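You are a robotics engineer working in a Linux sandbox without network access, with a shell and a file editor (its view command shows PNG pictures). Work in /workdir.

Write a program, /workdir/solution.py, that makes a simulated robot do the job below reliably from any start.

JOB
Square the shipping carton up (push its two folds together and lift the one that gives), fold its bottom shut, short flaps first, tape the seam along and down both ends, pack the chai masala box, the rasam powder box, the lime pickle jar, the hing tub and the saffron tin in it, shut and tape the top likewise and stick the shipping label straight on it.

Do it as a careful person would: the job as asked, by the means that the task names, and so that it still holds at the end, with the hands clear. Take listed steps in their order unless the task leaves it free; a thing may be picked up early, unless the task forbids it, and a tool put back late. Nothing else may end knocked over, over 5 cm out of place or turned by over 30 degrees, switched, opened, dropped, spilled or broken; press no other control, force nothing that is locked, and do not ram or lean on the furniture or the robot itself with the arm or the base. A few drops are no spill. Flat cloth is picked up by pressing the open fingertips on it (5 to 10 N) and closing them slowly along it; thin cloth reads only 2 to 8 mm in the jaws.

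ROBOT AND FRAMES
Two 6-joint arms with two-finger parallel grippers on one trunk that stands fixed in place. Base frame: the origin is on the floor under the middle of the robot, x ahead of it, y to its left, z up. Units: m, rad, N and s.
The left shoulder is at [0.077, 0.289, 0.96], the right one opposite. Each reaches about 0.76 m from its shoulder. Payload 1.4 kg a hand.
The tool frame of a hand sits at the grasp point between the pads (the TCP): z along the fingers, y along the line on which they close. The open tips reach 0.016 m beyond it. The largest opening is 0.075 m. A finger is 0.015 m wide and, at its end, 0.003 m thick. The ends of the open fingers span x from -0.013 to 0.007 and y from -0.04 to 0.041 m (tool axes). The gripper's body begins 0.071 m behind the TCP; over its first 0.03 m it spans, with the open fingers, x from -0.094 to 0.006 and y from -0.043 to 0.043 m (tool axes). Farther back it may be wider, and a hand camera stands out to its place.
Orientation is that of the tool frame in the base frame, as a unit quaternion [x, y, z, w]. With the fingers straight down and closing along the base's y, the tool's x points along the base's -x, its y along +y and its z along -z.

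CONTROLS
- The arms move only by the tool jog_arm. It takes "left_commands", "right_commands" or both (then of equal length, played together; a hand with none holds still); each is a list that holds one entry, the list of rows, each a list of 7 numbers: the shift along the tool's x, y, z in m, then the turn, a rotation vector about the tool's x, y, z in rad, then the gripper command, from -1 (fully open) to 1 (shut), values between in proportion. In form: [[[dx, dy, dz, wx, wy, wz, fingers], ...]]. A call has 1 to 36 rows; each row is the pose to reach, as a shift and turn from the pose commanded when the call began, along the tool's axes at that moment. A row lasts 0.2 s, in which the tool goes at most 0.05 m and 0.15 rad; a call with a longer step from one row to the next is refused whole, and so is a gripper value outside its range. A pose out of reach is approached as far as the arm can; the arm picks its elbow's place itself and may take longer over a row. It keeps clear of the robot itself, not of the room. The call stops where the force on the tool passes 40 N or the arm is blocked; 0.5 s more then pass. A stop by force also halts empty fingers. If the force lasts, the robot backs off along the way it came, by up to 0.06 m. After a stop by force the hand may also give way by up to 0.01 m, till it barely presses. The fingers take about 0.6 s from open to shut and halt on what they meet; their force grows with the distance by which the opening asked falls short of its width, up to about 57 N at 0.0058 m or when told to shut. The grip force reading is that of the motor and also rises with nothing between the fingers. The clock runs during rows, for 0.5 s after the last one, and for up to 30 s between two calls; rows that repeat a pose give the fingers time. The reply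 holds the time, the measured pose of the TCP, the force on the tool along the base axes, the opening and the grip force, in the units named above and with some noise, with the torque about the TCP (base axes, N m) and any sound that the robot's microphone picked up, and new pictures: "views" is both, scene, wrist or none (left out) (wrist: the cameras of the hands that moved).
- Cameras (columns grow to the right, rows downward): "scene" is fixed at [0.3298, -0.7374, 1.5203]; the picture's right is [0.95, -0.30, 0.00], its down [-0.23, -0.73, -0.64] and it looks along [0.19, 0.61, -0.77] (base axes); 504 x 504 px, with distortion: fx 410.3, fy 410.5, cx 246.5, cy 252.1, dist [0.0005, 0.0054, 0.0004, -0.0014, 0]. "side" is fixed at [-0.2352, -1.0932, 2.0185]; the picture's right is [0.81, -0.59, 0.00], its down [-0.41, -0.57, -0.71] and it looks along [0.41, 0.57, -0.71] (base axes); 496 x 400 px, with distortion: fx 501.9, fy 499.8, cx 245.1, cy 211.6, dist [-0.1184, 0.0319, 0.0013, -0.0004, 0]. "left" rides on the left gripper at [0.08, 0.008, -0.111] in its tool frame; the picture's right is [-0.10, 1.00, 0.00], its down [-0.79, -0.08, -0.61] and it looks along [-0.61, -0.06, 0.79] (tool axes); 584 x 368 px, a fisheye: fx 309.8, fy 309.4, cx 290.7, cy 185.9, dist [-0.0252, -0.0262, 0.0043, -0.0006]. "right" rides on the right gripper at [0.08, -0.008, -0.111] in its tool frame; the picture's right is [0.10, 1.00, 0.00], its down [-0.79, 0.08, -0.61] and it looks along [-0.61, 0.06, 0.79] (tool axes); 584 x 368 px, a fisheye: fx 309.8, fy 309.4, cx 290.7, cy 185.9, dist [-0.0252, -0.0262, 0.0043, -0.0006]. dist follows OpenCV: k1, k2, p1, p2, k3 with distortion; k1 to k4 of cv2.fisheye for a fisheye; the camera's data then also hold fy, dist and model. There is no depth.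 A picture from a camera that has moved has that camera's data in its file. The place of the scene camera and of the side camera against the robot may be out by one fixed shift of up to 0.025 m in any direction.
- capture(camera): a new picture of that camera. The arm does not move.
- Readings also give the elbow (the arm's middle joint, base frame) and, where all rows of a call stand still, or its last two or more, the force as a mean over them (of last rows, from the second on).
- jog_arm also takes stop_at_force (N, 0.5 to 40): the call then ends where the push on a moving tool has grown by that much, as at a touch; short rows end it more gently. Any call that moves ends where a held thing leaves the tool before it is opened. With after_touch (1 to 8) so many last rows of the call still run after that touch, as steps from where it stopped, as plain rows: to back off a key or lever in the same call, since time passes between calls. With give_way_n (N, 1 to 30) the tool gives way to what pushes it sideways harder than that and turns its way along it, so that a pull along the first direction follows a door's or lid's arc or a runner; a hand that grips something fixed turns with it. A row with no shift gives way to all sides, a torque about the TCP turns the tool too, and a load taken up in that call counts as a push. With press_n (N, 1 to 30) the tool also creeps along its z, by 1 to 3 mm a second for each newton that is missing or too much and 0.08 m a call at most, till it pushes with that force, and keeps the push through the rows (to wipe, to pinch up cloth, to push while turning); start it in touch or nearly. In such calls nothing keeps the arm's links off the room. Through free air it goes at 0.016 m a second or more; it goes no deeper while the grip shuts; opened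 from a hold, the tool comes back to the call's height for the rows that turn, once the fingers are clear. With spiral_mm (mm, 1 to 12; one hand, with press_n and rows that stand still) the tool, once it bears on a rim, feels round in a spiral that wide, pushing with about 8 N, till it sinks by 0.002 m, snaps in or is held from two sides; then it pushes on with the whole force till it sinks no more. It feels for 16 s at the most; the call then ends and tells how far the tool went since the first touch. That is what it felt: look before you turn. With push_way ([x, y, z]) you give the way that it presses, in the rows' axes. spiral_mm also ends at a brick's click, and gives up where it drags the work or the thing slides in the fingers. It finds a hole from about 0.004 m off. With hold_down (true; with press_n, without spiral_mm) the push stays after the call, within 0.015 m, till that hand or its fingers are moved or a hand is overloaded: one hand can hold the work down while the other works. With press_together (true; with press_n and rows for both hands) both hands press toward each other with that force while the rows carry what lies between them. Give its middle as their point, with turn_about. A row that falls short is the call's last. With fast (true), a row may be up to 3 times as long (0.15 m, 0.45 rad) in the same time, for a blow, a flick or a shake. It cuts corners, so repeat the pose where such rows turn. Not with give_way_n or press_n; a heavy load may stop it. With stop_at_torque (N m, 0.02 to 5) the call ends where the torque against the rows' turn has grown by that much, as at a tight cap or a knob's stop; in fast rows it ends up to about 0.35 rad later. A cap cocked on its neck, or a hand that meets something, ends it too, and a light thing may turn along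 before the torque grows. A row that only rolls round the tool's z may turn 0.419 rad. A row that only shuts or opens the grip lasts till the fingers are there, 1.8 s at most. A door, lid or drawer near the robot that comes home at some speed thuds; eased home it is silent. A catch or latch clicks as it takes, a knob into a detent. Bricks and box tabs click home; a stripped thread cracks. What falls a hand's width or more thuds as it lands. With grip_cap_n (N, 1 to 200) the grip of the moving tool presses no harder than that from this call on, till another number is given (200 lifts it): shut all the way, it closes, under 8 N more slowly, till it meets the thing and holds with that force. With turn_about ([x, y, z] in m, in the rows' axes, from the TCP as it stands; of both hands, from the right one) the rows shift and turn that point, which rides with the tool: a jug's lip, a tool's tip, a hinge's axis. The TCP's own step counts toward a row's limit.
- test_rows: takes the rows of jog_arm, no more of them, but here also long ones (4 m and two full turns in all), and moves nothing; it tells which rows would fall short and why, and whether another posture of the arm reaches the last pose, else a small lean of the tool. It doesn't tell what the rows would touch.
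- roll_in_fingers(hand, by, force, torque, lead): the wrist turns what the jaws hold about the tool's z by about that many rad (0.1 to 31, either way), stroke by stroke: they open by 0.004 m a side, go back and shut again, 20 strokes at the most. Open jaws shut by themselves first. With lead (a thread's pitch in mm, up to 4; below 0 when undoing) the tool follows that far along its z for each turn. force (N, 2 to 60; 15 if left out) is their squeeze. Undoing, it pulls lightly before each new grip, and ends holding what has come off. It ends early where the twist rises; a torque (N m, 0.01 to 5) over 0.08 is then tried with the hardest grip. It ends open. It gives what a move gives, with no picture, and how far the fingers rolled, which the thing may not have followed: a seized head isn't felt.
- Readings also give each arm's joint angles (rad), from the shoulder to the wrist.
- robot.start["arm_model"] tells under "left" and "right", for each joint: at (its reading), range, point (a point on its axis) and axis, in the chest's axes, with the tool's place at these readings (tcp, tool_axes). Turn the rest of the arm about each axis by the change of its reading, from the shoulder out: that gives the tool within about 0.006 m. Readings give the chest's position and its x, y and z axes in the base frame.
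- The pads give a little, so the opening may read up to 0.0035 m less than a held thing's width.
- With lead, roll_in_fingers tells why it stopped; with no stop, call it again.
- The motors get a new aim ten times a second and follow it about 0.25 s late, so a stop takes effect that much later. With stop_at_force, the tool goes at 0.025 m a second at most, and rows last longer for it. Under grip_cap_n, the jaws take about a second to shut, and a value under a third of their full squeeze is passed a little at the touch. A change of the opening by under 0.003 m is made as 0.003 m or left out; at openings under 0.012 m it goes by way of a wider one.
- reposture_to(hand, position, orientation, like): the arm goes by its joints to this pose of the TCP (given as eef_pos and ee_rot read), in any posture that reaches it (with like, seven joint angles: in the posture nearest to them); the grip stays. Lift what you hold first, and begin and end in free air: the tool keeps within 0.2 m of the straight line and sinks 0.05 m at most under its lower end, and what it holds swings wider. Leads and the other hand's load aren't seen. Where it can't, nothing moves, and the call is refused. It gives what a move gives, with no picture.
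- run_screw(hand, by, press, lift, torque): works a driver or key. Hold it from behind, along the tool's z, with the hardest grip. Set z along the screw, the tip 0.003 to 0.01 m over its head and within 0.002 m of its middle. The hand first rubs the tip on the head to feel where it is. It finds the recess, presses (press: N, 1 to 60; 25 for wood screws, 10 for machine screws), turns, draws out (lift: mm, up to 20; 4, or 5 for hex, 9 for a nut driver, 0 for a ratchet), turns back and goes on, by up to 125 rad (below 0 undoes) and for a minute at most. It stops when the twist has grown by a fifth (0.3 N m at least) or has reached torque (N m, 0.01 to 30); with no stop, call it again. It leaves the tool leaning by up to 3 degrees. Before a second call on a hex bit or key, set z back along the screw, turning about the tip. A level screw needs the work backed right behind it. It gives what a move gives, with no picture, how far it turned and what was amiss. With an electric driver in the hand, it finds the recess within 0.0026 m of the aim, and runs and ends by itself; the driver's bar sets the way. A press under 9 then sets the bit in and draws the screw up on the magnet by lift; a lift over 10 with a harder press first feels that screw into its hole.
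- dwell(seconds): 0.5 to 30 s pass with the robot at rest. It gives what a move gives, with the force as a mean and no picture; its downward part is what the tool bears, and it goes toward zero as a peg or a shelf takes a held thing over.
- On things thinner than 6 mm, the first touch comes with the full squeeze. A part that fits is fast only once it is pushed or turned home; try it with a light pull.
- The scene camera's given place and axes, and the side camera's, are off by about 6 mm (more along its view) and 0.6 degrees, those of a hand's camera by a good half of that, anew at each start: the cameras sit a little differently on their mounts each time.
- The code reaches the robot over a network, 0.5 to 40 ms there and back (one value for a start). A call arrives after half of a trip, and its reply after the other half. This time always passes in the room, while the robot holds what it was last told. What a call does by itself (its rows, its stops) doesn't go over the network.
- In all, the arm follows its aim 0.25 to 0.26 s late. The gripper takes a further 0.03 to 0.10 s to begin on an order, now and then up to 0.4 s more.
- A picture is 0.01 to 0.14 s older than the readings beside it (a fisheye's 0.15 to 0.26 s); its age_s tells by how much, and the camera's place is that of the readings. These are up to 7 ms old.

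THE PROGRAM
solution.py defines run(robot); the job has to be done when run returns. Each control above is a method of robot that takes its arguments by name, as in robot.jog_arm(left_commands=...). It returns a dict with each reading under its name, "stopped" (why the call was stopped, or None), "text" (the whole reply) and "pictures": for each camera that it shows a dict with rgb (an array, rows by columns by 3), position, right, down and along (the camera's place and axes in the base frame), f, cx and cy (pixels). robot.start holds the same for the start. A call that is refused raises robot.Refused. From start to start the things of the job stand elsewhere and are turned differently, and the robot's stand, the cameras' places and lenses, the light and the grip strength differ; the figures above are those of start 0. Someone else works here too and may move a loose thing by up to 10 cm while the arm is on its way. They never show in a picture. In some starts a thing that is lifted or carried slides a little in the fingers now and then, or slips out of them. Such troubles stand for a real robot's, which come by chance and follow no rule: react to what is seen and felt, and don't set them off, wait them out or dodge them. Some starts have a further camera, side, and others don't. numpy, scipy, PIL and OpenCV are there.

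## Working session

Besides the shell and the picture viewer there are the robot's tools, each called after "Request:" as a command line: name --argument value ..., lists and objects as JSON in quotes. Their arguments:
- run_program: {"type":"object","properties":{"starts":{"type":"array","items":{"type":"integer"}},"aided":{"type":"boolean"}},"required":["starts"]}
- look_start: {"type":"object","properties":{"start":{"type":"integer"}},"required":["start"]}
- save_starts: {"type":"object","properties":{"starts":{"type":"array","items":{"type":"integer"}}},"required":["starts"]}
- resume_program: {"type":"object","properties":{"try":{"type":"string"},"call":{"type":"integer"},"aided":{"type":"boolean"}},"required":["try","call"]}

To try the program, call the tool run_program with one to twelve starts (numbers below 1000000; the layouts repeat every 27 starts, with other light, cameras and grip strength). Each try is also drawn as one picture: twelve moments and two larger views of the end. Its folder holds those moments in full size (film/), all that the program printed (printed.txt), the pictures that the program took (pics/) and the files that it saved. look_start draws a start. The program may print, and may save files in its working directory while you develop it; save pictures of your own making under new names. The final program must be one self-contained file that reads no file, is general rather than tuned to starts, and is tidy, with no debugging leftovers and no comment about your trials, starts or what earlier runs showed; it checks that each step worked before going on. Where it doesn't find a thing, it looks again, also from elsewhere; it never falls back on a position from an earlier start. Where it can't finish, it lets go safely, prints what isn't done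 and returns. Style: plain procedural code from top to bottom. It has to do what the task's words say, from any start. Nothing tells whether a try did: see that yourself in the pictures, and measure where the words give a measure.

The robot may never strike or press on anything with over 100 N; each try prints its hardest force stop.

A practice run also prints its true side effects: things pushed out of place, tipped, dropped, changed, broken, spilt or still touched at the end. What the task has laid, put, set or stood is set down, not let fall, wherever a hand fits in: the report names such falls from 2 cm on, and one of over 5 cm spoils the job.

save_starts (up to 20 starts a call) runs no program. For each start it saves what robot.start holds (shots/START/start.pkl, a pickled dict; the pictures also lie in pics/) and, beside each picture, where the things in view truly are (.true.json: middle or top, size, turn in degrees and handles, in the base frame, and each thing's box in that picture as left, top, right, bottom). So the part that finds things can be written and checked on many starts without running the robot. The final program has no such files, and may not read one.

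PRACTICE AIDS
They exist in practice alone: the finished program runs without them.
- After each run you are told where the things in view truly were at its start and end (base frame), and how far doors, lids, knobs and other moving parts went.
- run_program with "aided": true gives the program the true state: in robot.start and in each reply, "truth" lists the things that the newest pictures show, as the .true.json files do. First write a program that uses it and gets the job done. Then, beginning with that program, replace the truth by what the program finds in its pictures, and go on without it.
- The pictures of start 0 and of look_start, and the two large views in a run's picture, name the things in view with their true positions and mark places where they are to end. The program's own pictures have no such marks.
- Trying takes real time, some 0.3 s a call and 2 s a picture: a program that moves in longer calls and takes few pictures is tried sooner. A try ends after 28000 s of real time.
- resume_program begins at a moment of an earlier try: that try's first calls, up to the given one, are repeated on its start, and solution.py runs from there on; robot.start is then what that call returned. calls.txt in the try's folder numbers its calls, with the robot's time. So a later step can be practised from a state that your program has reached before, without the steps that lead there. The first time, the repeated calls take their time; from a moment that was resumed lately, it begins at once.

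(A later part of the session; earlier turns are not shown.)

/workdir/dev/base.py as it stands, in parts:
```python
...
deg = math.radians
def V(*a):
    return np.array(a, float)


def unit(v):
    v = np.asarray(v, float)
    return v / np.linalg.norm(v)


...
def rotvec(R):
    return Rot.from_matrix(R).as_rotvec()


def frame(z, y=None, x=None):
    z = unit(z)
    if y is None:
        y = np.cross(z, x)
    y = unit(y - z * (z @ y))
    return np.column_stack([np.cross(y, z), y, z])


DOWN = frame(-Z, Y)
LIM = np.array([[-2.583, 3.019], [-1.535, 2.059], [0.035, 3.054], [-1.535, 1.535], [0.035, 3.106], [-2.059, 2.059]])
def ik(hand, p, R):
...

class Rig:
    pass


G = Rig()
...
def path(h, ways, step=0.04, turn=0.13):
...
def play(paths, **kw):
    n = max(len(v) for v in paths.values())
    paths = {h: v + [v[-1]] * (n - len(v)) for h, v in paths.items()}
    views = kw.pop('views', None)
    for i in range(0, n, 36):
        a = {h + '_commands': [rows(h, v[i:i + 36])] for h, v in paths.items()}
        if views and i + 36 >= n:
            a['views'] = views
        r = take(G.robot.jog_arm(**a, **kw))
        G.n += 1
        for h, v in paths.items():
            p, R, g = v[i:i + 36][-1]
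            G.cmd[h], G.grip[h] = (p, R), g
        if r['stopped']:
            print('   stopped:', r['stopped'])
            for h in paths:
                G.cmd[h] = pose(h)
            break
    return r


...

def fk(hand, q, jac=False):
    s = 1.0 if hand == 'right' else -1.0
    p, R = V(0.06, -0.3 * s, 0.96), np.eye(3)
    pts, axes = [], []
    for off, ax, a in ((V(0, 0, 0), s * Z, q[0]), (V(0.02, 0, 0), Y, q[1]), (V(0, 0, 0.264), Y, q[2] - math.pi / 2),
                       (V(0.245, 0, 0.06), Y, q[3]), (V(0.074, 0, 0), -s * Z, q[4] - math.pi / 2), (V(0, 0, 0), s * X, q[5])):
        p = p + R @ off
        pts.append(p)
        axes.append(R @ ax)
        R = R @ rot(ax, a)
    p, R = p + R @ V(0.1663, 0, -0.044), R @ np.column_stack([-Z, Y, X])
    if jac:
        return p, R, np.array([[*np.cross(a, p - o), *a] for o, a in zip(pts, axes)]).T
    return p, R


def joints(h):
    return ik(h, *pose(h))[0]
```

Request:
run_program --starts '[0,1]' --aided true

```text
start 0: the program crashed; ended at 141 s after 55 calls; force stops 0; side effects: none; picture: runs/005_start0/film.png
truly, at the start (base frame, m): chai masala box middle [0.561, 0.283, 0.777], turned 122.0 degrees; shipping carton inside top [0.483, -0.155, 0.828], turned -90.0 degrees; rasam powder box middle [0.375, 0.162, 0.777], turned 132.0 degrees; lime pickle jar middle [0.527, 0.02, 0.775], turned 150.0 degrees; hing tub middle [0.449, 0.174, 0.771], turned 6.0 degrees; saffron tin middle [0.573, 0.16, 0.758], turned -131.0 degrees; shipping label middle [0.653, 0.09, 0.815], turned -90.0 degrees; shipping carton left bottom flap middle [0.438, -0.12, 0.749], turned to 0.0 degrees (shut 90.0, open 0.0); shipping carton front bottom flap middle [0.434, -0.155, 0.742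], turned to 0.0 degrees (shut 90.0, open 0.0); shipping carton left wall middle [0.528, -0.12, 0.749], turned to 2.0 degrees (shut 90.0, open 0.0); shipping carton back bottom flap middle [0.434, -0.325, 0.752], turned to 0.0 degrees (shut 90.0, open 0.0); shipping carton right bottom flap middle [0.438, -0.36, 0.745], turned to -0.0 degrees (shut 90.0, open 0.0); label feeder middle [0.679, 0.09, 0.777], turned -90.0 degrees; shipping carton left top flap middle [0.618, -0.12, 0.749], turned to 0.0 degrees (shut 90.0, open 0.0); shipping carton back wall middle [0.528, -0.325, 0.752], turned to 178.0 degrees (shut 90.0, open 0.0); shipping carton front top flap middle [0.622, -0.155, 0.742], turned to 0.0 degrees (shut 90.0, open 0.0)
truly, at the end (base frame, m): chai masala box middle [0.561, 0.283, 0.777], turned 122.0 degrees; shipping carton inside top [0.483, -0.155, 0.828], turned -90.0 degrees; rasam powder box middle [0.375, 0.162, 0.777], turned 132.0 degrees; lime pickle jar middle [0.527, 0.02, 0.775], turned 150.0 degrees; hing tub middle [0.449, 0.174, 0.771], turned 6.0 degrees; saffron tin middle [0.573, 0.16, 0.758], turned -131.0 degrees; shipping label middle [0.653, 0.09, 0.815], turned -90.0 degrees; shipping carton front top flap middle [0.622, -0.155, 0.742], turned to 0.0 degrees (shut 90.0, open 0.0); shipping carton left top flap middle [0.618, -0.12, 0.749], turned to 0.0 degrees (shut 90.0, open 0.0); shipping carton back top flap middle [0.622, -0.325, 0.752], turned to 0.0 degrees (shut 90.0, open 0.0); shipping carton left wall middle [0.528, -0.12, 0.749], turned to 2.0 degrees (shut 90.0, open 0.0); shipping carton back wall middle [0.528, -0.325, 0.752], turned to 178.0 degrees (shut 90.0, open 0.0); shipping carton right top flap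 middle [0.618, -0.36, 0.745], turned to -0.0 degrees (shut 90.0, open 0.0); shipping carton right wall middle [0.528, -0.36, 0.745], turned to 2.0 degrees (shut 90.0, open 0.0); shipping carton front bottom flap middle [0.434, -0.155, 0.742], turned to 0.0 degrees (shut 90.0, open 0.0); shipping carton left bottom flap middle [0.438, -0.12, 0.749], turned to 0.0 degrees (shut 90.0, open 0.0)
truly, parts that move: shipping carton left bottom flap turns from 90 (shut) to 0 (open) degrees: 0 at the start, 0 to 0 on the way, 0 at the end; shipping carton front bottom flap turns from 90 (shut) to 0 (open) degrees: 0 at the start, 0 to 0 on the way, 0 at the end; shipping carton left wall turns from 90 (shut) to 0 (open) degrees: 2 at the start, 2 to 2 on the way, 2 at the end; shipping carton back bottom flap turns from 90 (shut) to 0 (open) degrees: 0 at the start, 0 to 0 on the way, 0 at the end; shipping carton right bottom flap turns from 90 (shut) to 0 (open) degrees: -0 at the start, -0 to -0 on the way, -0 at the end; shipping carton left top flap turns from 90 (shut) to 0 (open) degrees: 0 at the start, 0 to 0 on the way, 0 at the end; shipping carton back wall turns from 90 (shut) to 0 (open) degrees: 178 at the start, 178 to 178 on the way, 178 at the end; shipping carton front top flap turns from 90 (shut) to 0 (open) degrees: 0 at the start, 0 to 0 on the way, 0 at the end
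   stopped: stopped in row 13 (left hand): the arm was blocked (forearm on something outside); the commanded pose is now the measured one
39 t: 139.7
left_eef_pos: [0.3532, 0.1769, 1.0715]
left_ee_rot: [0.504, 0.598, 0.186, 0.595]
left_force: [0.8, 0.1, -1.6]
left_wrist_torque: [-0.07, -0.01, 0.09]
left_width: 0.0751
left_grasp_force: 0.0
left_joint angles: [0.625, -0.744, 0.0, 2.578, -0.031, 1.792, -0.951]
left_elbow: [-0.0689, 0.3931, 1.154]
right_eef_pos: [0.5968, -0.2203, 1.0298]
right_ee_rot: [0.099, 0.893, 0.249, 0.362]
right_force: [-0.3, -0.4, -2.5]
right_wrist_torque: [0.02, 0.01, 0.01]
right_width: 0.0751
right_grasp_force: 0.0
right_joint angles: [0.003, 0.492, 0.0, 1.262, 0.536, 1.192, 0.398]
right_elbow: [0.2051, -0.2989, 1.1931]
left joints allow a turn about the tool's z of: [1.047, -3.142]
right joints allow a turn about the tool's z of: [1.571, -2.443]
the left forearm leant on something, up to 46 N
chest position: [-0.0001, -0.0, 0.96]
chest axes: [[1.0, 0.0, 0.0], [0.0, 1.0, 0.0002], [0.0, -0.0002, 1.0]]
hardest press of base, trunk or arm so far: 45 N
stops so far: 1
stopped in row 13 (left hand): the arm was blocked (forearm on something outside); the commanded pose is now the measured one
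Traceback (most recent call last):
  File "solution.py", line 25, in run
    r=play(paths); rec('move')
  File "/workdir/dev/base.py", line 115, in play
    r = take(G.robot.jog_arm(**a, **kw))
             ~~~~~~~~~~~~~~~^^^^^^^^^^^
Refused: row 1 steps farther than a row can; nothing moved

start 1: the program ran to its end; ended at 155 s after 60 calls; force stops 0; side effects: none; picture: runs/005_start1/film.png
truly, at the start (base frame, m): chai masala box middle [0.359, -0.049, 0.777], turned -123.0 degrees; shipping carton inside top [0.501, -0.173, 0.828], turned -92.0 degrees; rasam powder box middle [0.432, 0.228, 0.777], turned 178.0 degrees; lime pickle jar middle [0.512, 0.034, 0.775], turned 79.0 degrees; hing tub middle [0.434, 0.069, 0.771], turned 72.0 degrees; saffron tin middle [0.459, 0.151, 0.758], turned -93.0 degrees; shipping label middle [0.598, 0.054, 0.815], turned -99.0 degrees; shipping carton left bottom flap middle [0.457, -0.137, 0.749], turned to 0.0 degrees (shut 90.0, open 0.0); shipping carton front bottom flap middle [0.452, -0.172, 0.742], turned to 0.0 degrees (shut 90.0, open 0.0); shipping carton back bottom flap middle [0.446, -0.342, 0.752], turned to 0.0 degrees (shut 90.0, open 0.0); shipping carton left wall middle [0.547, -0.14, 0.749], turned to 2.0 degrees (shut 90.0, open 0.0); shipping carton right bottom flap middle [0.449, -0.377, 0.745], turned to -0.0 degrees (shut 90.0, open 0.0); shipping carton back wall middle [0.54, -0.345, 0.752], turned to 178.0 degrees (shut 90.0, open 0.0); label feeder middle [0.623, 0.05, 0.777], turned -99.0 degrees; shipping carton right wall middle [0.539, -0.38, 0.745], turned to 2.0 degrees (shut 90.0, open 0.0); shipping carton left top flap middle [0.637, -0.143, 0.749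], turned to 0.0 degrees (shut 90.0, open 0.0)
truly, at the end (base frame, m): chai masala box middle [0.359, -0.049, 0.777], turned -123.0 degrees; shipping carton inside top [0.501, -0.173, 0.828], turned -92.0 degrees; rasam powder box middle [0.432, 0.228, 0.777], turned 178.0 degrees; lime pickle jar middle [0.512, 0.034, 0.775], turned 79.0 degrees; hing tub middle [0.434, 0.069, 0.771], turned 72.0 degrees; saffron tin middle [0.459, 0.151, 0.758], turned -93.0 degrees; shipping label middle [0.598, 0.054, 0.815], turned -99.0 degrees; shipping carton back bottom flap middle [0.446, -0.342, 0.752], turned to 0.0 degrees (shut 90.0, open 0.0); label feeder middle [0.623, 0.05, 0.777], turned -99.0 degrees; shipping carton right bottom flap middle [0.449, -0.377, 0.745], turned to -0.0 degrees (shut 90.0, open 0.0); shipping carton front bottom flap middle [0.452, -0.172, 0.742], turned to 0.0 degrees (shut 90.0, open 0.0); shipping carton back wall middle [0.54, -0.345, 0.752], turned to 178.0 degrees (shut 90.0, open 0.0); shipping carton right wall middle [0.539, -0.38, 0.745], turned to 2.0 degrees (shut 90.0, open 0.0); shipping carton left bottom flap middle [0.457, -0.137, 0.749], turned to 0.0 degrees (shut 90.0, open 0.0); shipping carton left wall middle [0.547, -0.14, 0.749], turned to 2.0 degrees (shut 90.0, open 0.0); shipping carton back top flap middle [0.634, -0.348, 0.752], turned to 0.0 degrees (shut 90.0, open 0.0)
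truly, parts that move: shipping carton left bottom flap turns from 90 (shut) to 0 (open) degrees: 0 at the start, 0 to 0 on the way, 0 at the end; shipping carton front bottom flap turns from 90 (shut) to 0 (open) degrees: 0 at the start, 0 to 0 on the way, 0 at the end; shipping carton back bottom flap turns from 90 (shut) to 0 (open) degrees: 0 at the start, 0 to 0 on the way, 0 at the end; shipping carton left wall turns from 90 (shut) to 0 (open) degrees: 2 at the start, 2 to 2 on the way, 2 at the end; shipping carton right bottom flap turns from 90 (shut) to 0 (open) degrees: -0 at the start, -0 to -0 on the way, -0 at the end; shipping carton back wall turns from 90 (shut) to 0 (open) degrees: 178 at the start, 178 to 178 on the way, 178 at the end; shipping carton right wall turns from 90 (shut) to 0 (open) degrees: 2 at the start, 2 to 2 on the way, 2 at the end; shipping carton left top flap turns from 90 (shut) to 0 (open) degrees: 0 at the start, 0 to 0 on the way, 0 at the end
t: 155.0
left_eef_pos: [0.4747, 0.1793, 0.9813]
left_ee_rot: [-0.292, 0.869, -0.29, 0.275]
left_force: [-5.3, 1.0, -2.6]
left_wrist_torque: [-0.01, -0.08, -0.05]
left_width: 0.0749
left_grasp_force: 0.0
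left_joint angles: [0.101, 0.082, 0.0, 1.981, 0.291, 1.292, 0.867]
left_elbow: [0.101, 0.2961, 1.223]
right_eef_pos: [0.3252, -0.3342, 1.0159]
right_ee_rot: [0.497, 0.77, 0.399, 0.01]
right_force: [-1.7, 4.2, -1.6]
right_wrist_torque: [0.1, 0.04, -0.05]
right_width: 0.0749
right_grasp_force: 0.0
right_joint angles: [-0.656, 0.044, 0.0, 1.916, 1.244, 0.752, 0.464]
right_elbow: [0.085, -0.3192, 1.224]
left joints allow a turn about the tool's z of: [2.967, -1.047]
right joints allow a turn about the tool's z of: [1.571, -2.618]
chest position: [0.0001, 0.0, 0.9601]
chest axes: [[1.0, 0.0, 0.0], [0.0, 1.0, 0.0], [0.0, 0.0, 1.0]]
```

```bash
ls -l --time-style=full-iso /workdir/runs/*/printed.txt /workdir/runs/*/solution.py
```

```text
-rw-r--r-- 1 agent agent 2838 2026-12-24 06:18:27.317195272 +0000 /workdir/runs/003_start0/printed.txt
-rw-r--r-- 1 agent agent 1116 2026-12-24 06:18:12.015340687 +0000 /workdir/runs/003_start0/solution.py
-rw-r--r-- 1 agent agent  703 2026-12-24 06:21:00.481449873 +0000 /workdir/runs/004_start0/printed.txt
-rw-r--r-- 1 agent agent 1236 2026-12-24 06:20:57.318451771 +0000 /workdir/runs/004_start0/solution.py
-rw-r--r-- 1 agent agent  703 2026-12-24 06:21:46.188027425 +0000 /workdir/runs/004_start1/printed.txt
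-rw-r--r-- 1 agent agent 1236 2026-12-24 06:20:58.278967158 +0000 /workdir/runs/004_start1/solution.py
-rw-r--r-- 1 agent agent 1933 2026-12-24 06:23:44.093208633 +0000 /workdir/runs/005_start0/printed.txt
-rw-r--r-- 1 agent agent 1236 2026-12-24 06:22:25.151737034 +0000 /workdir/runs/005_start0/solution.py
-rw-r--r-- 1 agent agent  837 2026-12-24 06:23:51.153437707 +0000 /workdir/runs/005_start1/printed.txt
-rw-r--r-- 1 agent agent 1236 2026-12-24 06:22:25.247350752 +0000 /workdir/runs/005_start1/solution.py
```

```bash
cd /workdir && python3 - <<'E'
import sys; sys.path.insert(0,'dev')
from base import *
import pickle
log=pickle.load(open('runs/005_start1/log.pkl','rb'))
for h in ['right','left']:
    prev=None; D=[]
    for tag,r,cmd in log:
        G.r=r
        q=joints(h); qc=ik(h,*cmd[h])[0]
        p,R,J=fk(h,q,True)
        tau=J.T@np.r_[r[h+'_force'],r[h+'_wrist_torque']]
        if prev is not None:
            D.append((tag,qc-prev,qc-q,tau,q-prevq))
        prev=qc;prevq=q
    if h=='right':
      for d in D[:16]: print(d[0][:2],'dcmd',d[1].round(2),'err',(d[2]*1000).round(0),'tau',d[3].round(2))
    M=[d for d in D if d[0]=='move']
    dc=np.array([d[1] for d in M]); e=np.array([d[2] for d in M]); t=np.array([d[3] for d in M]); dq=np.array([d[4] for d in M])
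    for j in range(6):
        k=np.abs(dq[:,j])>0.03
        pos=e[k&(dq[:,j]>0),j]; neg=e[k&(dq[:,j]<0),j]
        a=np.polyfit(e[:,j],t[:,j],1)
        print(h,j,'pos %.1f±%.1f neg %.1f±%.1f'%(pos.mean()*1e3,pos.std()*1e3,neg.mean()*1e3,neg.std()*1e3),'kp',a.round(2),'res',(t[:,j]-np.polyval(a,e[:,j])).std().round(3))
    print('dwell creep',np.abs(np.array([d[4] for d in D if d[0]=='dwell'])).mean(0)*1e3)
E
```

```text
mo dcmd [-0.07  0.08 -0.29 -0.18  0.15 -0.25] err [ -9.  18. -20. -19.  11. -12.] tau [ 0.36  0.91  2.27  1.7  -0.31  0.03]
dw dcmd [0. 0. 0. 0. 0. 0.] err [ -9.  17. -19. -19.  11. -11.] tau [ 0.13  0.74  2.05  1.56 -0.2   0.01]
mo dcmd [-0.2  -0.12 -0.29 -0.02  0.05  0.31] err [ -6. -20.  -9. -21.  15.  13.] tau [ 0.28  0.83  0.64  0.2  -0.17 -0.03]
mo dcmd [-0.04 -0.07 -0.05 -0.05  0.11 -0.09] err [ -4. -26.  -7. -30.  23. -12.] tau [ 0.36  0.69  0.48  0.15 -0.25  0.07]
mo dcmd [ 0.   -0.02  0.03 -0.   -0.02 -0.03] err [ -2. -29.  13. -23.   0. -12.] tau [-0.08  0.42 -0.33 -0.63  0.05  0.08]
dw dcmd [0. 0. 0. 0. 0. 0.] err [ -1. -29.  13. -23.   1. -10.] tau [ 0.62 -0.07 -0.56 -0.55 -0.26  0.13]
mo dcmd [0.4  0.03 0.   0.07 0.76 0.24] err [ 6. -3. 14. 13. 24.  9.] tau [-0.17 -0.35 -0.73 -0.54  0.11  0.05]
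mo dcmd [-0.09  0.09 -0.   -0.14  0.01  0.12] err [ -6.  11. -12.  -4.  18.  12.] tau [-0.98  1.22  1.87  1.22  0.02 -0.26]
mo dcmd [ 0.01  0.11  0.01  0.27 -0.56 -0.5 ] err [ -1.  13.  -9.  14. -20. -15.] tau [-0.41  1.01  1.86  1.3  -0.05  0.04]
dw dcmd [0. 0. 0. 0. 0. 0.] err [ -3.  10.  -8.  10. -16. -11.] tau [-0.19  0.88  1.85  1.36 -0.15  0.08]
mo dcmd [-0.05 -0.03  0.03 -0.08 -0.09  0.1 ] err [ -7. -14.  25. -28. -14.  11.] tau [ 0.61 -0.64 -1.54 -1.23 -0.06  0.01]
mo dcmd [ 0.03 -0.01 -0.01  0.03  0.03  0.03] err [  7. -21.   6.  -2.  14.   7.] tau [ 0.18 -0.23 -1.09 -1.04 -0.05 -0.01]
mo dcmd [-0.06  0.12 -0.13 -0.12  0.2   0.03] err [ -4.  24. -28.  -9.  20.  13.] tau [-0.61  0.89  1.99  1.72  0.03 -0.23]
dw dcmd [0. 0. 0. 0. 0. 0.] err [ -4.  23. -27.  -9.  20.  14.] tau [-0.27  1.01  2.09  1.76 -0.13 -0.19]
mo dcmd [ 0.04  0.08 -0.14 -0.04  0.26  0.31] err [  6.  22. -18. -13.  22.   9.] tau [-1.4   0.87  1.86  1.68  0.29 -0.37]
mo dcmd [-0.07 -0.17  0.42 -0.11 -0.18  0.06] err [-12. -26.   4. -10. -22.  12.] tau [ 1.24 -0.58 -2.1  -1.69 -0.26  0.21]
right 0 pos 5.9±0.9 neg -7.8±2.7 kp [-47.38  -0.14] res 0.594
right 1 pos 17.3±5.6 neg -20.4±5.9 kp [5.34 0.34] res 0.585
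right 2 pos 13.6±6.0 neg -19.5±6.6 kp [-67.34   0.  ] res 0.61
right 3 pos 18.9±4.4 neg -16.1±8.1 kp [4.25 0.19] res 0.934
right 4 pos 16.4±5.7 neg -21.5±5.6 kp [-1.96  0.01] res 0.193
right 5 pos 12.1±3.5 neg -13.8±5.3 kp [-7.07 -0.02] res 0.141
dwell creep [0.5814 1.1367 1.0621 2.4349 2.434  3.3238]
left 0 pos 5.5±2.3 neg -7.9±2.6 kp [-19.89  -0.1 ] res 0.446
left 1 pos 18.2±5.5 neg -20.3±5.2 kp [-0.69  0.19] res 0.697
left 2 pos 14.0±5.8 neg -22.0±9.6 kp [-70.89  -0.2 ] res 0.607
left 3 pos 19.6±6.2 neg -17.1±7.3 kp [5.99 0.03] res 0.856
left 4 pos 14.0±3.4 neg -16.8±4.6 kp [-2.91  0.  ] res 0.193
left 5 pos 17.3±5.3 neg -14.3±3.8 kp [-3.98 -0.  ] res 0.112
dwell creep [0.9961 1.1972 2.4572 2.1779 3.5033 4.4009]
```

```bash
cd /workdir && cat >> dev/base.py <<'E'


def cam_of(pic):
    """Camera record: place, axes (columns right, down, along) and lens."""
    A = np.column_stack([pic['right'], pic['down'], pic['along']]).astype(float)
    u, _, vt = np.linalg.svd(A)
    return dict(p=np.array(pic['position'], float), R=u @ vt, f=V(pic['f'], pic.get('fy', pic['f'])), c=V(pic['cx'], pic['cy']),
                k=np.array(pic.get('dist', [0] * 5), float), fish=pic.get('model') == 'fisheye', rgb=pic.get('rgb'))


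def project(cam, P):
    Q = (np.asarray(P, float) - cam['p']) @ cam['R']
    k = cam['k']
    if cam['fish']:
        r = np.hypot(Q[..., 0], Q[..., 1]) + 1e-12
        t = np.arctan2(r, Q[..., 2])
        u = np.minimum(t, 1.45) ** 2
        xy = Q[..., :2] * (t * (1 + u * (k[0] + u * (k[1] + u * (k[2] + u * k[3])))) / r)[..., None]
    else:
        w = np.maximum(Q[..., 2], 1e-3)
        x, y = Q[..., 0] / w, Q[..., 1] / w
        u = np.minimum(x * x + y * y, 1.5)
        g = 1 + u * (k[0] + u * (k[1] + u * k[4]))
        xy = np.stack([x * g + 2 * k[2] * x * y + k[3] * (u + 2 * x * x), y * g + k[2] * (u + 2 * y * y) + 2 * k[3] * x * y], -1)
    return xy * cam['f'] + cam['c']


def rays(cam, px):
    xy = (np.asarray(px, float) - cam['c']) / cam['f']
    k = cam['k']
    if cam['fish']:
        r = np.hypot(xy[..., 0], xy[..., 1]) + 1e-12
        t = r.copy()
        for _ in range(8):
            u = np.minimum(t, 1.45) ** 2
            t = r / (1 + u * (k[0] + u * (k[1] + u * (k[2] + u * k[3]))))
        d = np.concatenate([xy * (np.sin(t) / r)[..., None], np.cos(t)[..., None]], -1)
    else:
        x, y = xy[..., 0], xy[..., 1]
        for _ in range(8):
            u = x * x + y * y
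            g = 1 + u * (k[0] + u * (k[1] + u * k[4]))
            x, y = (xy[..., 0] - 2 * k[2] * x * y - k[3] * (u + 2 * x * x)) / g, (xy[..., 1] - k[2] * (u + 2 * y * y) - 2 * k[3] * x * y) / g
        d = np.stack([x, y, np.ones_like(x)], -1)
        d /= np.linalg.norm(d, axis=-1, keepdims=True)
    return d @ cam['R'].T


def on_plane(cam, px, z):
    d = rays(cam, px)
    return cam['p'] + d * ((z - cam['p'][2]) / d[..., 2])[..., None]
E
cat > tools/t.py <<'E'
import sys; sys.path.insert(0,'/workdir/dev')
from base import *
import pickle,json,glob
def truth(s):
    T={}
    for f in glob.glob(f'/workdir/shots/{s}/pics/*.true.json'):
        for t in json.load(open(f))['things']: T[t['name']]=t
    return T
def start(s): return pickle.load(open(f'/workdir/shots/{s}/start.pkl','rb'))
def loadcam(f):
    f=f.replace('.png','')
    d=json.load(open(f+'.json')); d['rgb']=cv2.imread(f+'.png')[...,::-1].copy(); return cam_of(d)
def big(cam,s=2): return cv2.resize(cam['rgb'][...,::-1],None,fx=s,fy=s,interpolation=cv2.INTER_CUBIC)
def line(im,cam,a,b,col=(0,255,0),s=2,n=12):
    P=np.linspace(a,b,n); px=(project(cam,P)+0.5)*s-0.5
    cv2.polylines(im,[np.round(px*8).astype(np.int32)],False,col,1,cv2.LINE_AA,3)
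def poly(im,cam,P,col=(0,255,0),s=2):
    for i in range(len(P)): line(im,cam,P[i],P[(i+1)%len(P)],col,s)
def grid(ims,cols):
    h=max(i.shape[0] for i in ims); w=max(i.shape[1] for i in ims)
    M=np.zeros(((len(ims)+cols-1)//cols*h,cols*w,3),np.uint8)
    for k,i in enumerate(ims): M[k//cols*h:k//cols*h+i.shape[0],k%cols*w:k%cols*w+i.shape[1]]=i
    return M
E
python3 - <<'E'
import sys; sys.path.insert(0,'/workdir/tools')
from t import *
ims=[]
for s in [0,1,5]:
    T=truth(s); d=start(s)
    b=T['shipping carton back wall']; ax=unit(b['axis']); c=V(*b['centre']); u=np.cross(Z,ax)*-1
    P=[c+ax*a+u*l+Z*0.002 for a,l in [(-.136,-.12),(.136,-.12),(.136,.29),(-.136,.29)]]
    for n in ['scene','right']:
        cam=cam_of(d['pictures'][n]); im=big(cam,1.5); poly(im,cam,P,s=1.5); ims.append(im[:552] if n=='right' else im[150:702])
cv2.imwrite('v/a.png',grid(ims,2))
E
```

```text
(no output)
```

View /workdir/v/a.png

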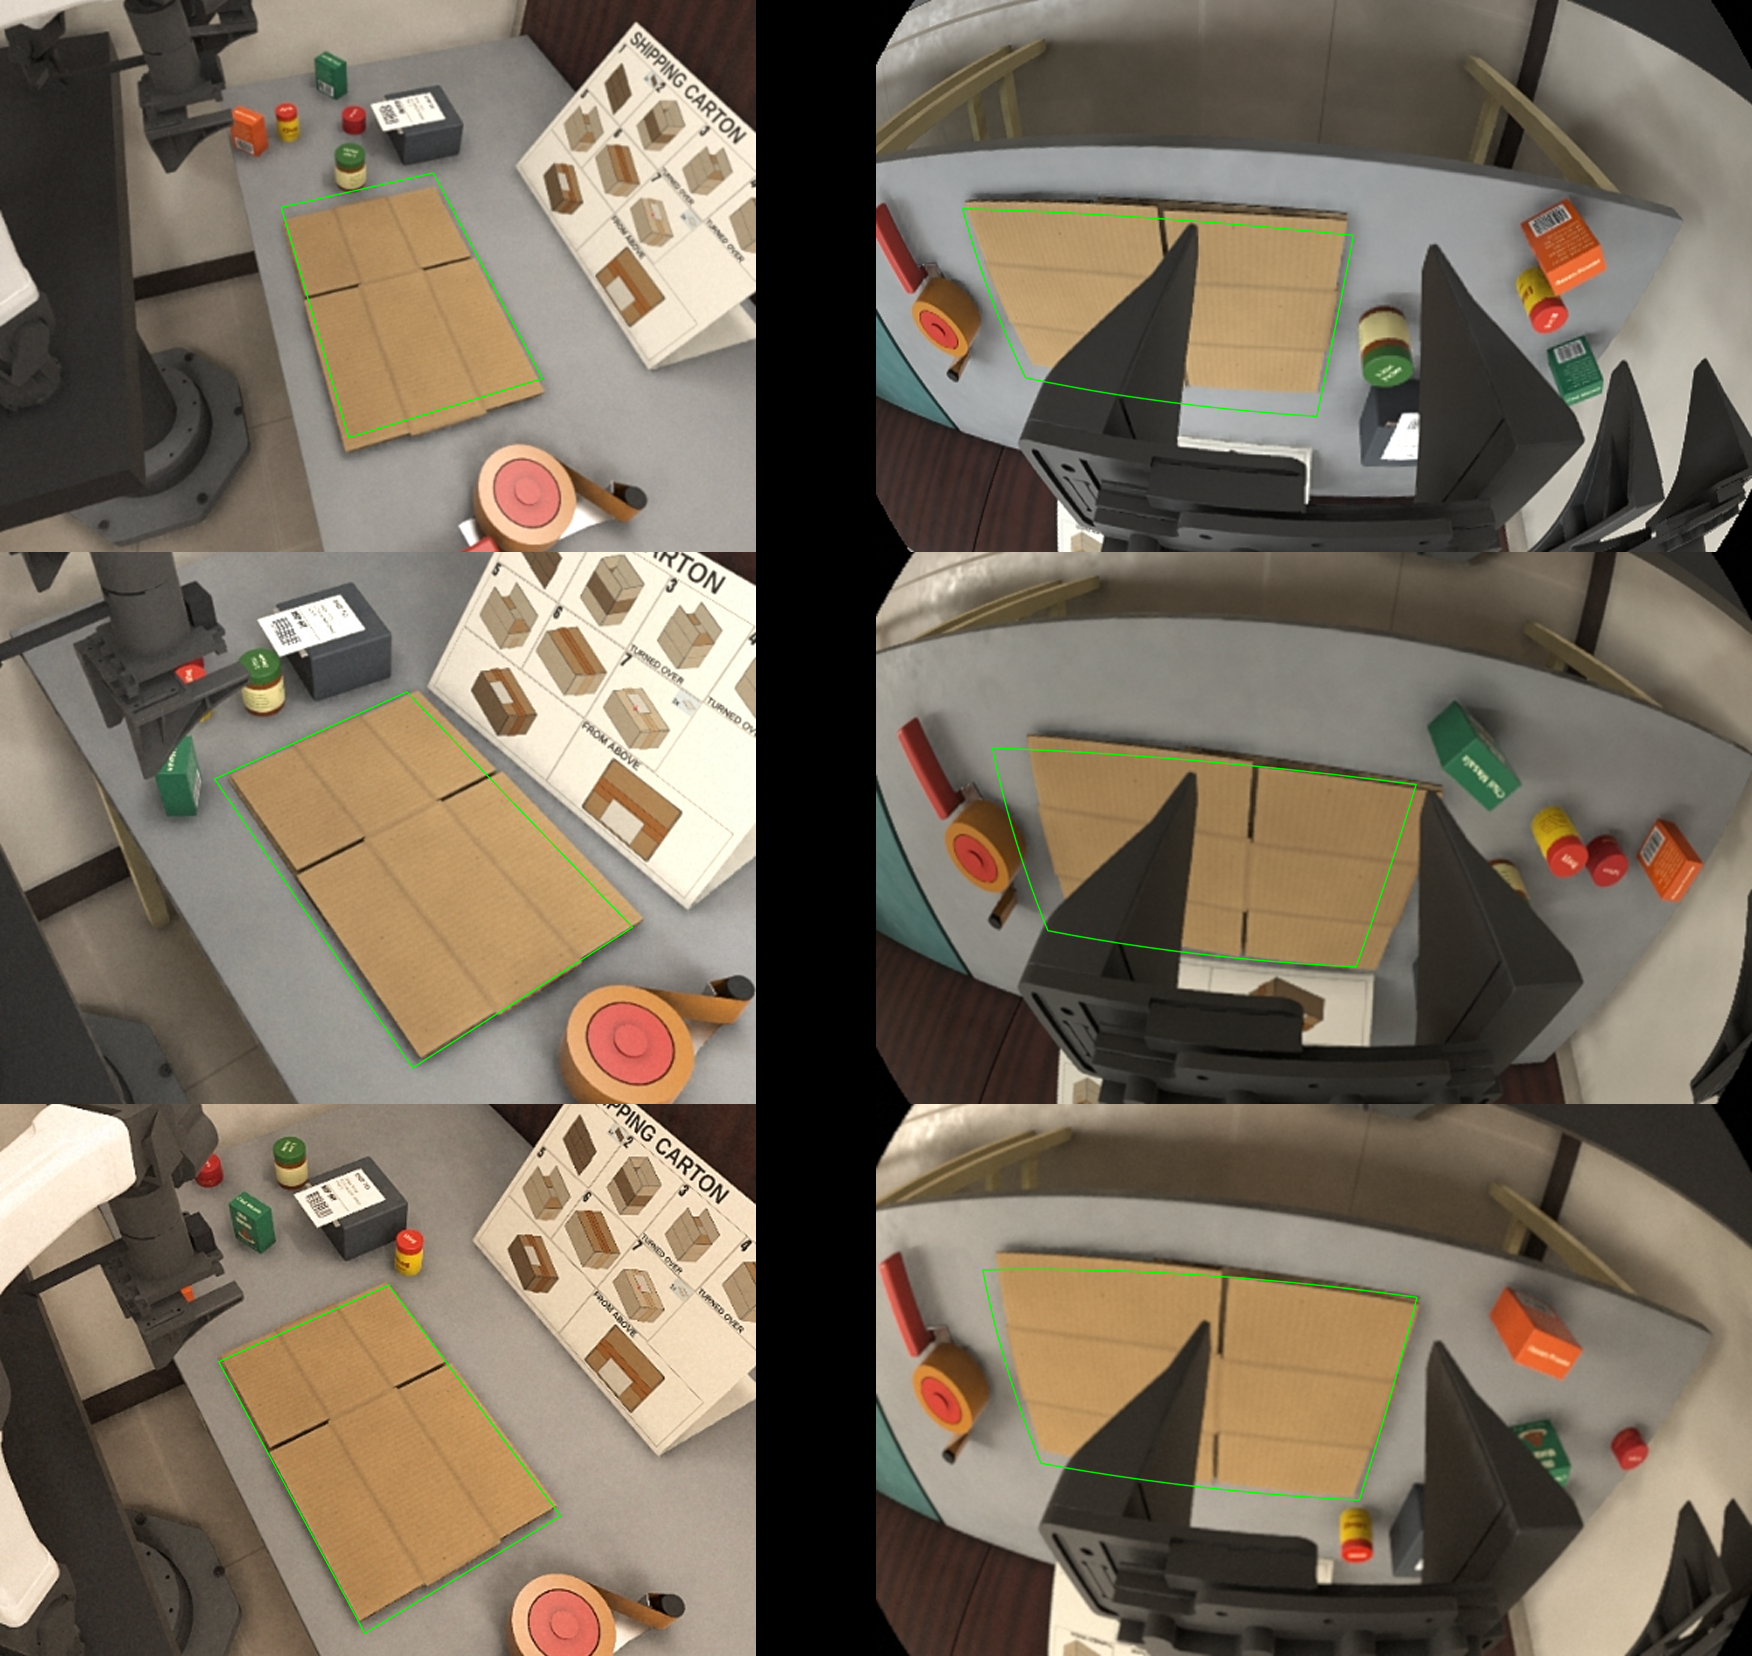

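```bash
cd /workdir && python3 - <<'E'
s=open('dev/base.py').read()
a=s.index('class Rig:'); b=s.index('def fk(hand')
geo=s[:a]+s[b:].replace('''def joints(h):
    return ik(h, *pose(h))[0]
''','')
open('dev/geo.py','w').write(geo)
E
cat > dev/motion.py <<'E'
from geo import *

HANDS = ('left', 'right')
SLACK = V(0.007, 0.019, 0.017, 0.018, 0.018, 0.014)
STIFF = V(80, 80, 80, 10, 10, 10)


class State:
    pass


G = State()


def begin(robot):
    G.robot, G.r, G.n = robot, robot.start, 0
    G.cmd, G.q, G.way, G.bias, G.grip, G.off, G.load = {}, {}, {}, {}, {}, {}, {}
    for h in HANDS:
        G.off[h], G.load[h], G.grip[h] = np.zeros(6), None, -1.0
        resync(h)


def read_pose(h):
    return np.array(G.r[h + '_eef_pos'], float), Rot.from_quat(G.r[h + '_ee_rot']).as_matrix()


def joints(h):
    return ik(h, *read_pose(h))[0] + G.off[h]


def pose(h):
    return fk(h, joints(h))


def aim(h):
    return fk(h, G.q[h])


def resync(h):
    G.cmd[h], G.q[h], G.way[h], G.bias[h] = read_pose(h), joints(h), np.zeros(6), np.zeros(6)


def sag(h, q):
    if G.load[h] is None:
        return np.zeros(6)
    mass, centre = G.load[h]
    p, R, J = fk(h, q, True)
    F = Z * mass * 9.81
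    return J.T @ np.r_[F, np.cross(R @ centre, F)] / STIFF


def between(a, b, t):
    return a[0] + (b[0] - a[0]) * t, a[1] @ Rot.from_rotvec(rotvec(a[1].T @ b[1]) * t).as_matrix()


def span(a, b, step, turn):
    return max(1, math.ceil(np.linalg.norm(b[0] - a[0]) / step - 1e-6), math.ceil(np.linalg.norm(rotvec(a[1].T @ b[1])) / turn - 1e-6))


def go(ways, step=0.035, turn=0.12, **kw):
    """ways: {hand: [(p, R[, grip]), ...]}; the hands pass their way points together."""
    last = {h: (*aim(h), G.grip[h]) for h in ways}
    track = {h: [] for h in ways}
    for i in range(max(len(w) for w in ways.values())):
        nxt = {}
        for h, w in ways.items():
            e = w[min(i, len(w) - 1)]
            nxt[h] = (np.asarray(e[0], float), e[1], e[2] if len(e) > 2 else last[h][2])
        n = max(span(last[h], nxt[h], step, turn) for h in ways)
        for h in ways:
            for k in range(1, n + 1):
                q, m = ik(h, *between(last[h], nxt[h], k / n))
                if m < 0.03:
                    print('   !! reach', h, i, round(m, 3), q.round(2), nxt[h][0])
                track[h].append((q, nxt[h][2]))
        last = nxt
    return drive(track, **kw)


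def drive(track, **kw):
    """Plays joint tracks, with the aims led by the joints' friction and the load's sag."""
    steps, prev = [], dict(G.cmd)
    way, q0 = dict(G.way), dict(G.q)
    for i in range(len(next(iter(track.values())))):
        now = {}
        for h in track:
            q, g = track[h][i]
            way[h] = np.clip(way[h] + (q - q0[h]) / 0.004, -1, 1)
            q0[h] = q
            qc = q - G.off[h] + SLACK * way[h] + G.bias[h] + sag(h, q)
            qc = np.clip(qc, LIM[:, 0] + V(0.01, 0.01, 0.26, 0.01, 0.03, 0.01), LIM[:, 1] - V(0.01, 0.01, 0.01, 0.01, 0.03, 0.01))
            now[h] = (fk(h, qc), g, q, way[h])
        n = max(span(prev[h], now[h][0], 0.048, 0.145) for h in track)
        for k in range(1, n + 1):
            steps.append({h: (between(prev[h], now[h][0], k / n), *now[h][1:]) for h in track})
        prev = {h: now[h][0] for h in track}
    views = kw.pop('views', None)
    for i in range(0, len(steps), 36):
        part, args = steps[i:i + 36], {}
        for h in track:
            p0, R0 = G.cmd[h]
            args[h + '_commands'] = [[[*map(float, R0.T @ (s[h][0][0] - p0)), *map(float, rotvec(R0.T @ s[h][0][1])), float(s[h][1])] for s in part]]
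        if views and i + 36 >= len(steps):
            args['views'] = views
        G.r = G.robot.jog_arm(**args, **kw)
        G.n += 1
        for h in track:
            G.cmd[h], G.grip[h], G.q[h], G.way[h] = part[-1][h]
        if G.r['stopped'] or 'out of reach' in G.r['text']:
            print('   stopped:', G.r['stopped'], [l for l in G.r['text'].split('\n') if 'out of reach' in l])
            if G.r['stopped']:
                for h in track:
                    resync(h)
                break
        known = ('t:', 'left_', 'right_', 'chest', 'left joints', 'right joints')
        extra = [l for l in G.r['text'].split('\n') if not l.startswith(known)]
        if extra:
            print('   note', G.n, extra)
    return G.r


def settle(*hands, tries=2, tol=0.002):
    """Nudges the joints until the readings agree with the aims."""
    for _ in range(tries):
        track = {}
        for h in hands:
            e = G.q[h] - joints(h)
            a, b = aim(h), pose(h)
            if np.linalg.norm(a[0] - b[0]) < tol and np.abs(e).max() < 0.012:
                continue
            big = np.abs(e) > V(0.0015, 0.0015, 0.002, 0.003, 0.004, 0.008)
            same = big & (np.sign(e) == np.sign(G.way[h]))
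            G.bias[h] = G.bias[h] + np.where(same, e, 0.5 * e * big)
            G.way[h] = np.where(big & ~same, np.sign(e), G.way[h])
            track[h] = [(G.q[h], G.grip[h])] * 2
        if not track:
            break
        drive(track)


def move(h, p=None, R=None, g=None, **kw):
    a = aim(h)
    return go({h: [(a[0] if p is None else p, a[1] if R is None else R, G.grip[h] if g is None else g)]}, **kw)


def shift(h, d, **kw):
    return move(h, aim(h)[0] + np.asarray(d, float), **kw)


def fingers(h, g, **kw):
    return drive({h: [(G.q[h], g)] * 2}, **kw)


def snap(name):
    G.n += 1
    G.r = G.robot.capture(camera=name)
    return cam_of(G.r['pictures'][name])


def dwell(t):
    G.n += 1
    G.r = G.robot.dwell(seconds=t)
E
cat > dev/dbg.py <<'E'
from motion import *
import pickle, os, glob
def report(h, tag=''):
    p, R = pose(h); a=aim(h)
    print(f'[{G.n} {G.r["t"]:.0f}s]', tag, h[0], 'p', p.round(3), 'err', ((p - a[0]) * 1000).round(0), 'rot', np.degrees(rotvec(R @ a[1].T)).round(1),
          'F', G.r[h + '_force'], 'w', G.r[h + '_width'], G.r[h + '_grasp_force'])
def things():
    t=G.r.get('truth') or []
    if isinstance(t,dict): t=t.get('things',t)
    return {x['name']:x for x in t}
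def angles(tag=''):
    T=things()
    print(f'[{G.n} {G.r["t"]:.0f}s]',tag, ' '.join(f"{n[16:].replace(' flap','').replace('bottom','B').replace('top','T')}={t['now']:.0f}" for n,t in sorted(T.items()) if 'now' in t),
          *[f"{n}:{t.get('centre')} yaw {t.get('yaw')} tilt {t.get('tilt')}" for n,t in T.items() if n in('shipping carton','red tape gun')])
def ckpt(name):
    d={k:v for k,v in G.__dict__.items() if k not in('robot',)}
    pickle.dump(d,open(f'ck_{name}.pkl','wb')); print('== ckpt',name,'call',G.n)
def restore(robot,run,name):
    d=pickle.load(open(glob.glob(f'/workdir/runs/{run}/ck_{name}.pkl')[0],'rb'))
    G.__dict__.update(d); G.robot=robot
    for h in HANDS:
        e=np.linalg.norm(np.array(robot.start[h+'_eef_pos'])-np.array(G.r[h+'_eef_pos']))
        if e>0.002: print('!! restore mismatch',h,e)
    G.r=robot.start
E
sed -i 's/from base import/from geo import/' tools/t.py
cat > solution.py <<'E'
import sys; sys.path.insert(0, '/workdir/dev')
from dbg import *
def run(robot):
    begin(robot)
    RL=frame(V(0.15,0,-1),Y); RR=frame(V(0.0,0.35,-1),Y)
    go({'left':[(V(0.45,0.05,0.93),RL,1),(V(0.50,-0.022,0.85),RL)],'right':[(V(0.42,-0.3,0.93),DOWN,1),(V(0.528,-0.465,0.85),RR)]})
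    report('left');report('right')
    settle('left','right'); report('left');report('right')
    go({'left':[(V(0.50,-0.022,0.757),RL)],'right':[(V(0.528,-0.465,0.757),RR)]},step=0.02)
    report('left');report('right')
    settle('left','right'); report('left');report('right')
    snap('scene'); angles()
    ckpt('a')
    for k,ths in enumerate([(0,3,8,15),(25,35,45),(55,65,75),(85,95,105)]):
        w=[]
        for th in ths:
            t=deg(th)
            tip=V(0.528,-0.275-0.165*math.cos(t)+0.012,0.742+0.165*math.sin(t))
            R=frame(V(0,0.35+th/150,-1),Y)
            w.append((tip-R[:,2]*0.016,R))
        go({'right':w},step=0.01); report('right'); report('left'); snap('scene'); angles()
    ckpt('b')
    shift('right',(0,-0.12,0.03),step=0.015); snap('scene'); angles()
    dwell(3); snap('side'); angles()
E
```

```text
(no output)
```

Request:
run_program --starts '[0]' --aided true

```text
start 0: the program crashed; ended at 9 s after 6 calls; force stops 0; side effects: order carton back is still touched; order pickle is still touched; picture: runs/006_start0/film.png
truly, at the start (base frame, m): chai masala box middle [0.561, 0.283, 0.777], turned 122.0 degrees; shipping carton inside top [0.483, -0.155, 0.828], turned -90.0 degrees; rasam powder box middle [0.375, 0.162, 0.777], turned 132.0 degrees; lime pickle jar middle [0.527, 0.02, 0.775], turned 150.0 degrees; hing tub middle [0.449, 0.174, 0.771], turned 6.0 degrees; saffron tin middle [0.573, 0.16, 0.758], turned -131.0 degrees; shipping label middle [0.653, 0.09, 0.815], turned -90.0 degrees; shipping carton left bottom flap middle [0.438, -0.12, 0.749], turned to 0.0 degrees (shut 90.0, open 0.0); shipping carton front bottom flap middle [0.434, -0.155, 0.742], turned to 0.0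 degrees (shut 90.0, open 0.0); shipping carton left wall middle [0.528, -0.12, 0.749], turned to 2.0 degrees (shut 90.0, open 0.0); shipping carton back bottom flap middle [0.434, -0.325, 0.752], turned to 0.0 degrees (shut 90.0, open 0.0); shipping carton right bottom flap middle [0.438, -0.36, 0.745], turned to -0.0 degrees (shut 90.0, open 0.0); label feeder middle [0.679, 0.09, 0.777], turned -90.0 degrees; shipping carton left top flap middle [0.618, -0.12, 0.749], turned to 0.0 degrees (shut 90.0, open 0.0); shipping carton back wall middle [0.528, -0.325, 0.752], turned to 178.0 degrees (shut 90.0, open 0.0); shipping carton front top flap middle [0.622, -0.155, 0.742], turned to 0.0 degrees (shut 90.0, open 0.0)
truly, at the end (base frame, m): chai masala box middle [0.561, 0.283, 0.777], turned 122.0 degrees; shipping carton inside top [0.485, -0.157, 0.833], turned -91.0 degrees; rasam powder box middle [0.375, 0.162, 0.777], turned 132.0 degrees; lime pickle jar middle [0.53, 0.019, 0.775], turned 151.0 degrees; hing tub middle [0.449, 0.174, 0.771], turned 6.0 degrees; saffron tin middle [0.573, 0.16, 0.758], turned -131.0 degrees; shipping label middle [0.653, 0.09, 0.815], turned -90.0 degrees; shipping carton right wall middle [0.527, -0.36, 0.742], turned to 2.0 degrees (shut 90.0, open 0.0); shipping carton right bottom flap middle [0.437, -0.359, 0.742], turned to 0.2 degrees (shut 90.0, open 0.0); shipping carton back wall middle [0.527, -0.325, 0.75], turned to 178.0 degrees (shut 90.0, open 0.0); shipping carton back bottom flap middle [0.434, -0.324, 0.75], turned to 0.0 degrees (shut 90.0, open 0.0); red tape gun middle [0.537, -0.576, 0.769], turned 10.0 degrees; shipping carton left bottom flap middle [0.44, -0.119, 0.754], turned to 0.0 degrees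 (shut 90.0, open 0.0); shipping carton left wall middle [0.53, -0.12, 0.754], turned to 2.0 degrees (shut 90.0, open 0.0); shipping carton front bottom flap middle [0.435, -0.154, 0.746], turned to 0.0 degrees (shut 90.0, open 0.0); shipping carton back top flap middle [0.621, -0.326, 0.75], turned to 0.0 degrees (shut 90.0, open 0.0)
truly, parts that move: shipping carton left bottom flap turns from 90 (shut) to 0 (open) degrees: 0 at the start, 0 to 0 on the way, 0 at the end; shipping carton front bottom flap turns from 90 (shut) to 0 (open) degrees: 0 at the start, 0 to 0 on the way, 0 at the end; shipping carton left wall turns from 90 (shut) to 0 (open) degrees: 2 at the start, 2 to 2 on the way, 2 at the end; shipping carton back bottom flap turns from 90 (shut) to 0 (open) degrees: 0 at the start, 0 to 0 on the way, 0 at the end; shipping carton right bottom flap turns from 90 (shut) to 0 (open) degrees: -0 at the start, -0 to 0.2 on the way, 0.2 at the end; shipping carton left top flap turns from 90 (shut) to 0 (open) degrees: 0 at the start, 0 to 0 on the way, 0 at the end; shipping carton back wall turns from 90 (shut) to 0 (open) degrees: 178 at the start, 178 to 178 on the way, 178 at the end; shipping carton front top flap turns from 90 (shut) to 0 (open) degrees: 0 at the start, 0 to 0 on the way, 0 at the end
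ow 15 (row 15: joint 4 at its end (1 is at the shoulder); short by 0.01 m and 0.017 rad)']
[1 4s]  l p [0.467 0.007 0.842] err [-7. 11. -0.] rot [1.7 1.8 0.2] F [-3.9, 2.5, 0.4] w 0.0 43.5
[1 4s]  r p [ 0.528 -0.445  0.848] err [39.  3.  7.] rot [-6.6 -7.2 -0.5] F [-3.1, 1.1, 1.7] w 0.0 43.0
[3 6s]  l p [0.445 0.02  0.798] err [-30.  24. -44.] rot [6.3 8.6 0.2] F [0.3, -0.3, 1.1] w 0.0 42.9
[3 6s]  r p [ 0.497 -0.45   0.795] err [  9.  -2. -45.] rot [-0.5 -1.6  0.4] F [-2.1, 0.4, 1.4] w 0.0 43.1
   !! reach left 0 -0.022 [0.61 1.36 0.24 1.42 1.66 0.61] [ 0.5   -0.022  0.757]
   !! reach left 0 -0.049 [0.61 1.39 0.24 1.39 1.66 0.61] [ 0.5   -0.022  0.757]
   !! reach left 0 -0.083 [0.61 1.43 0.24 1.35 1.66 0.61] [ 0.5   -0.022  0.757]
   !! reach left 0 -0.123 [0.61 1.46 0.24 1.32 1.66 0.61] [ 0.5   -0.022  0.757]
   !! reach left 0 -0.169 [0.61 1.49 0.24 1.29 1.66 0.61] [ 0.5   -0.022  0.757]
   !! reach right 0 -0.114 [-0.41  1.39  0.24  1.65  1.26 -0.43] [ 0.528 -0.465  0.757]
   !! reach right 0 -0.109 [-0.41  1.42  0.24  1.62  1.26 -0.43] [ 0.528 -0.465  0.757]
   !! reach right 0 -0.173 [-0.41  1.46  0.24  1.58  1.26 -0.43] [ 0.528 -0.465  0.757]
   !! reach right 0 -0.243 [-0.41  1.49  0.24  1.55  1.26 -0.43] [ 0.528 -0.465  0.757]
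   !! reach right 0 -0.318 [-0.41  1.52  0.24  1.52  1.26 -0.43] [ 0.528 -0.465  0.757]
[4 8s]  l p [0.449 0.016 0.774] err [-37.  28.  18.] rot [6.1 7.8 0.3] F [-1.1, -0.5, 21.1] w 0.0 42.8
[4 8s]  r p [ 0.485 -0.446  0.764] err [-14.   7.   8.] rot [1.7 1.6 0. ] F [7.3, -3.3, 16.2] w 0.0 43.5
   stopped: stopped in row 3 (left hand): the arm was blocked (hand on something outside); the commanded pose is now the measured one []
[5 9s]  l p [0.447 0.016 0.772] err [0. 0. 0.] rot [0. 0. 0.] F [-5.6, 3.3, 0.7] w 0.0 43.0
[5 9s]  r p [ 0.482 -0.445  0.763] err [0. 0. 0.] rot [0. 0. 0.] F [6.3, -4.4, 4.0] w 0.0 43.3
Traceback (most recent call last):
  File "solution.py", line 12, in run
    snap('scene'); angles()
                   ~~~~~~^^
  File "/workdir/dev/dbg.py", line 13, in angles
    print(f'[{G.n} {G.r["t"]:.0f}s]',tag, ' '.join(f"{n[16:].replace(' flap','').replace('bottom','B').replace('top','T')}={t['now']:.0f}" for n,t in sorted(T.items()) if 'now' in t),
                    ~~~^^^^^
KeyError: 't'
```

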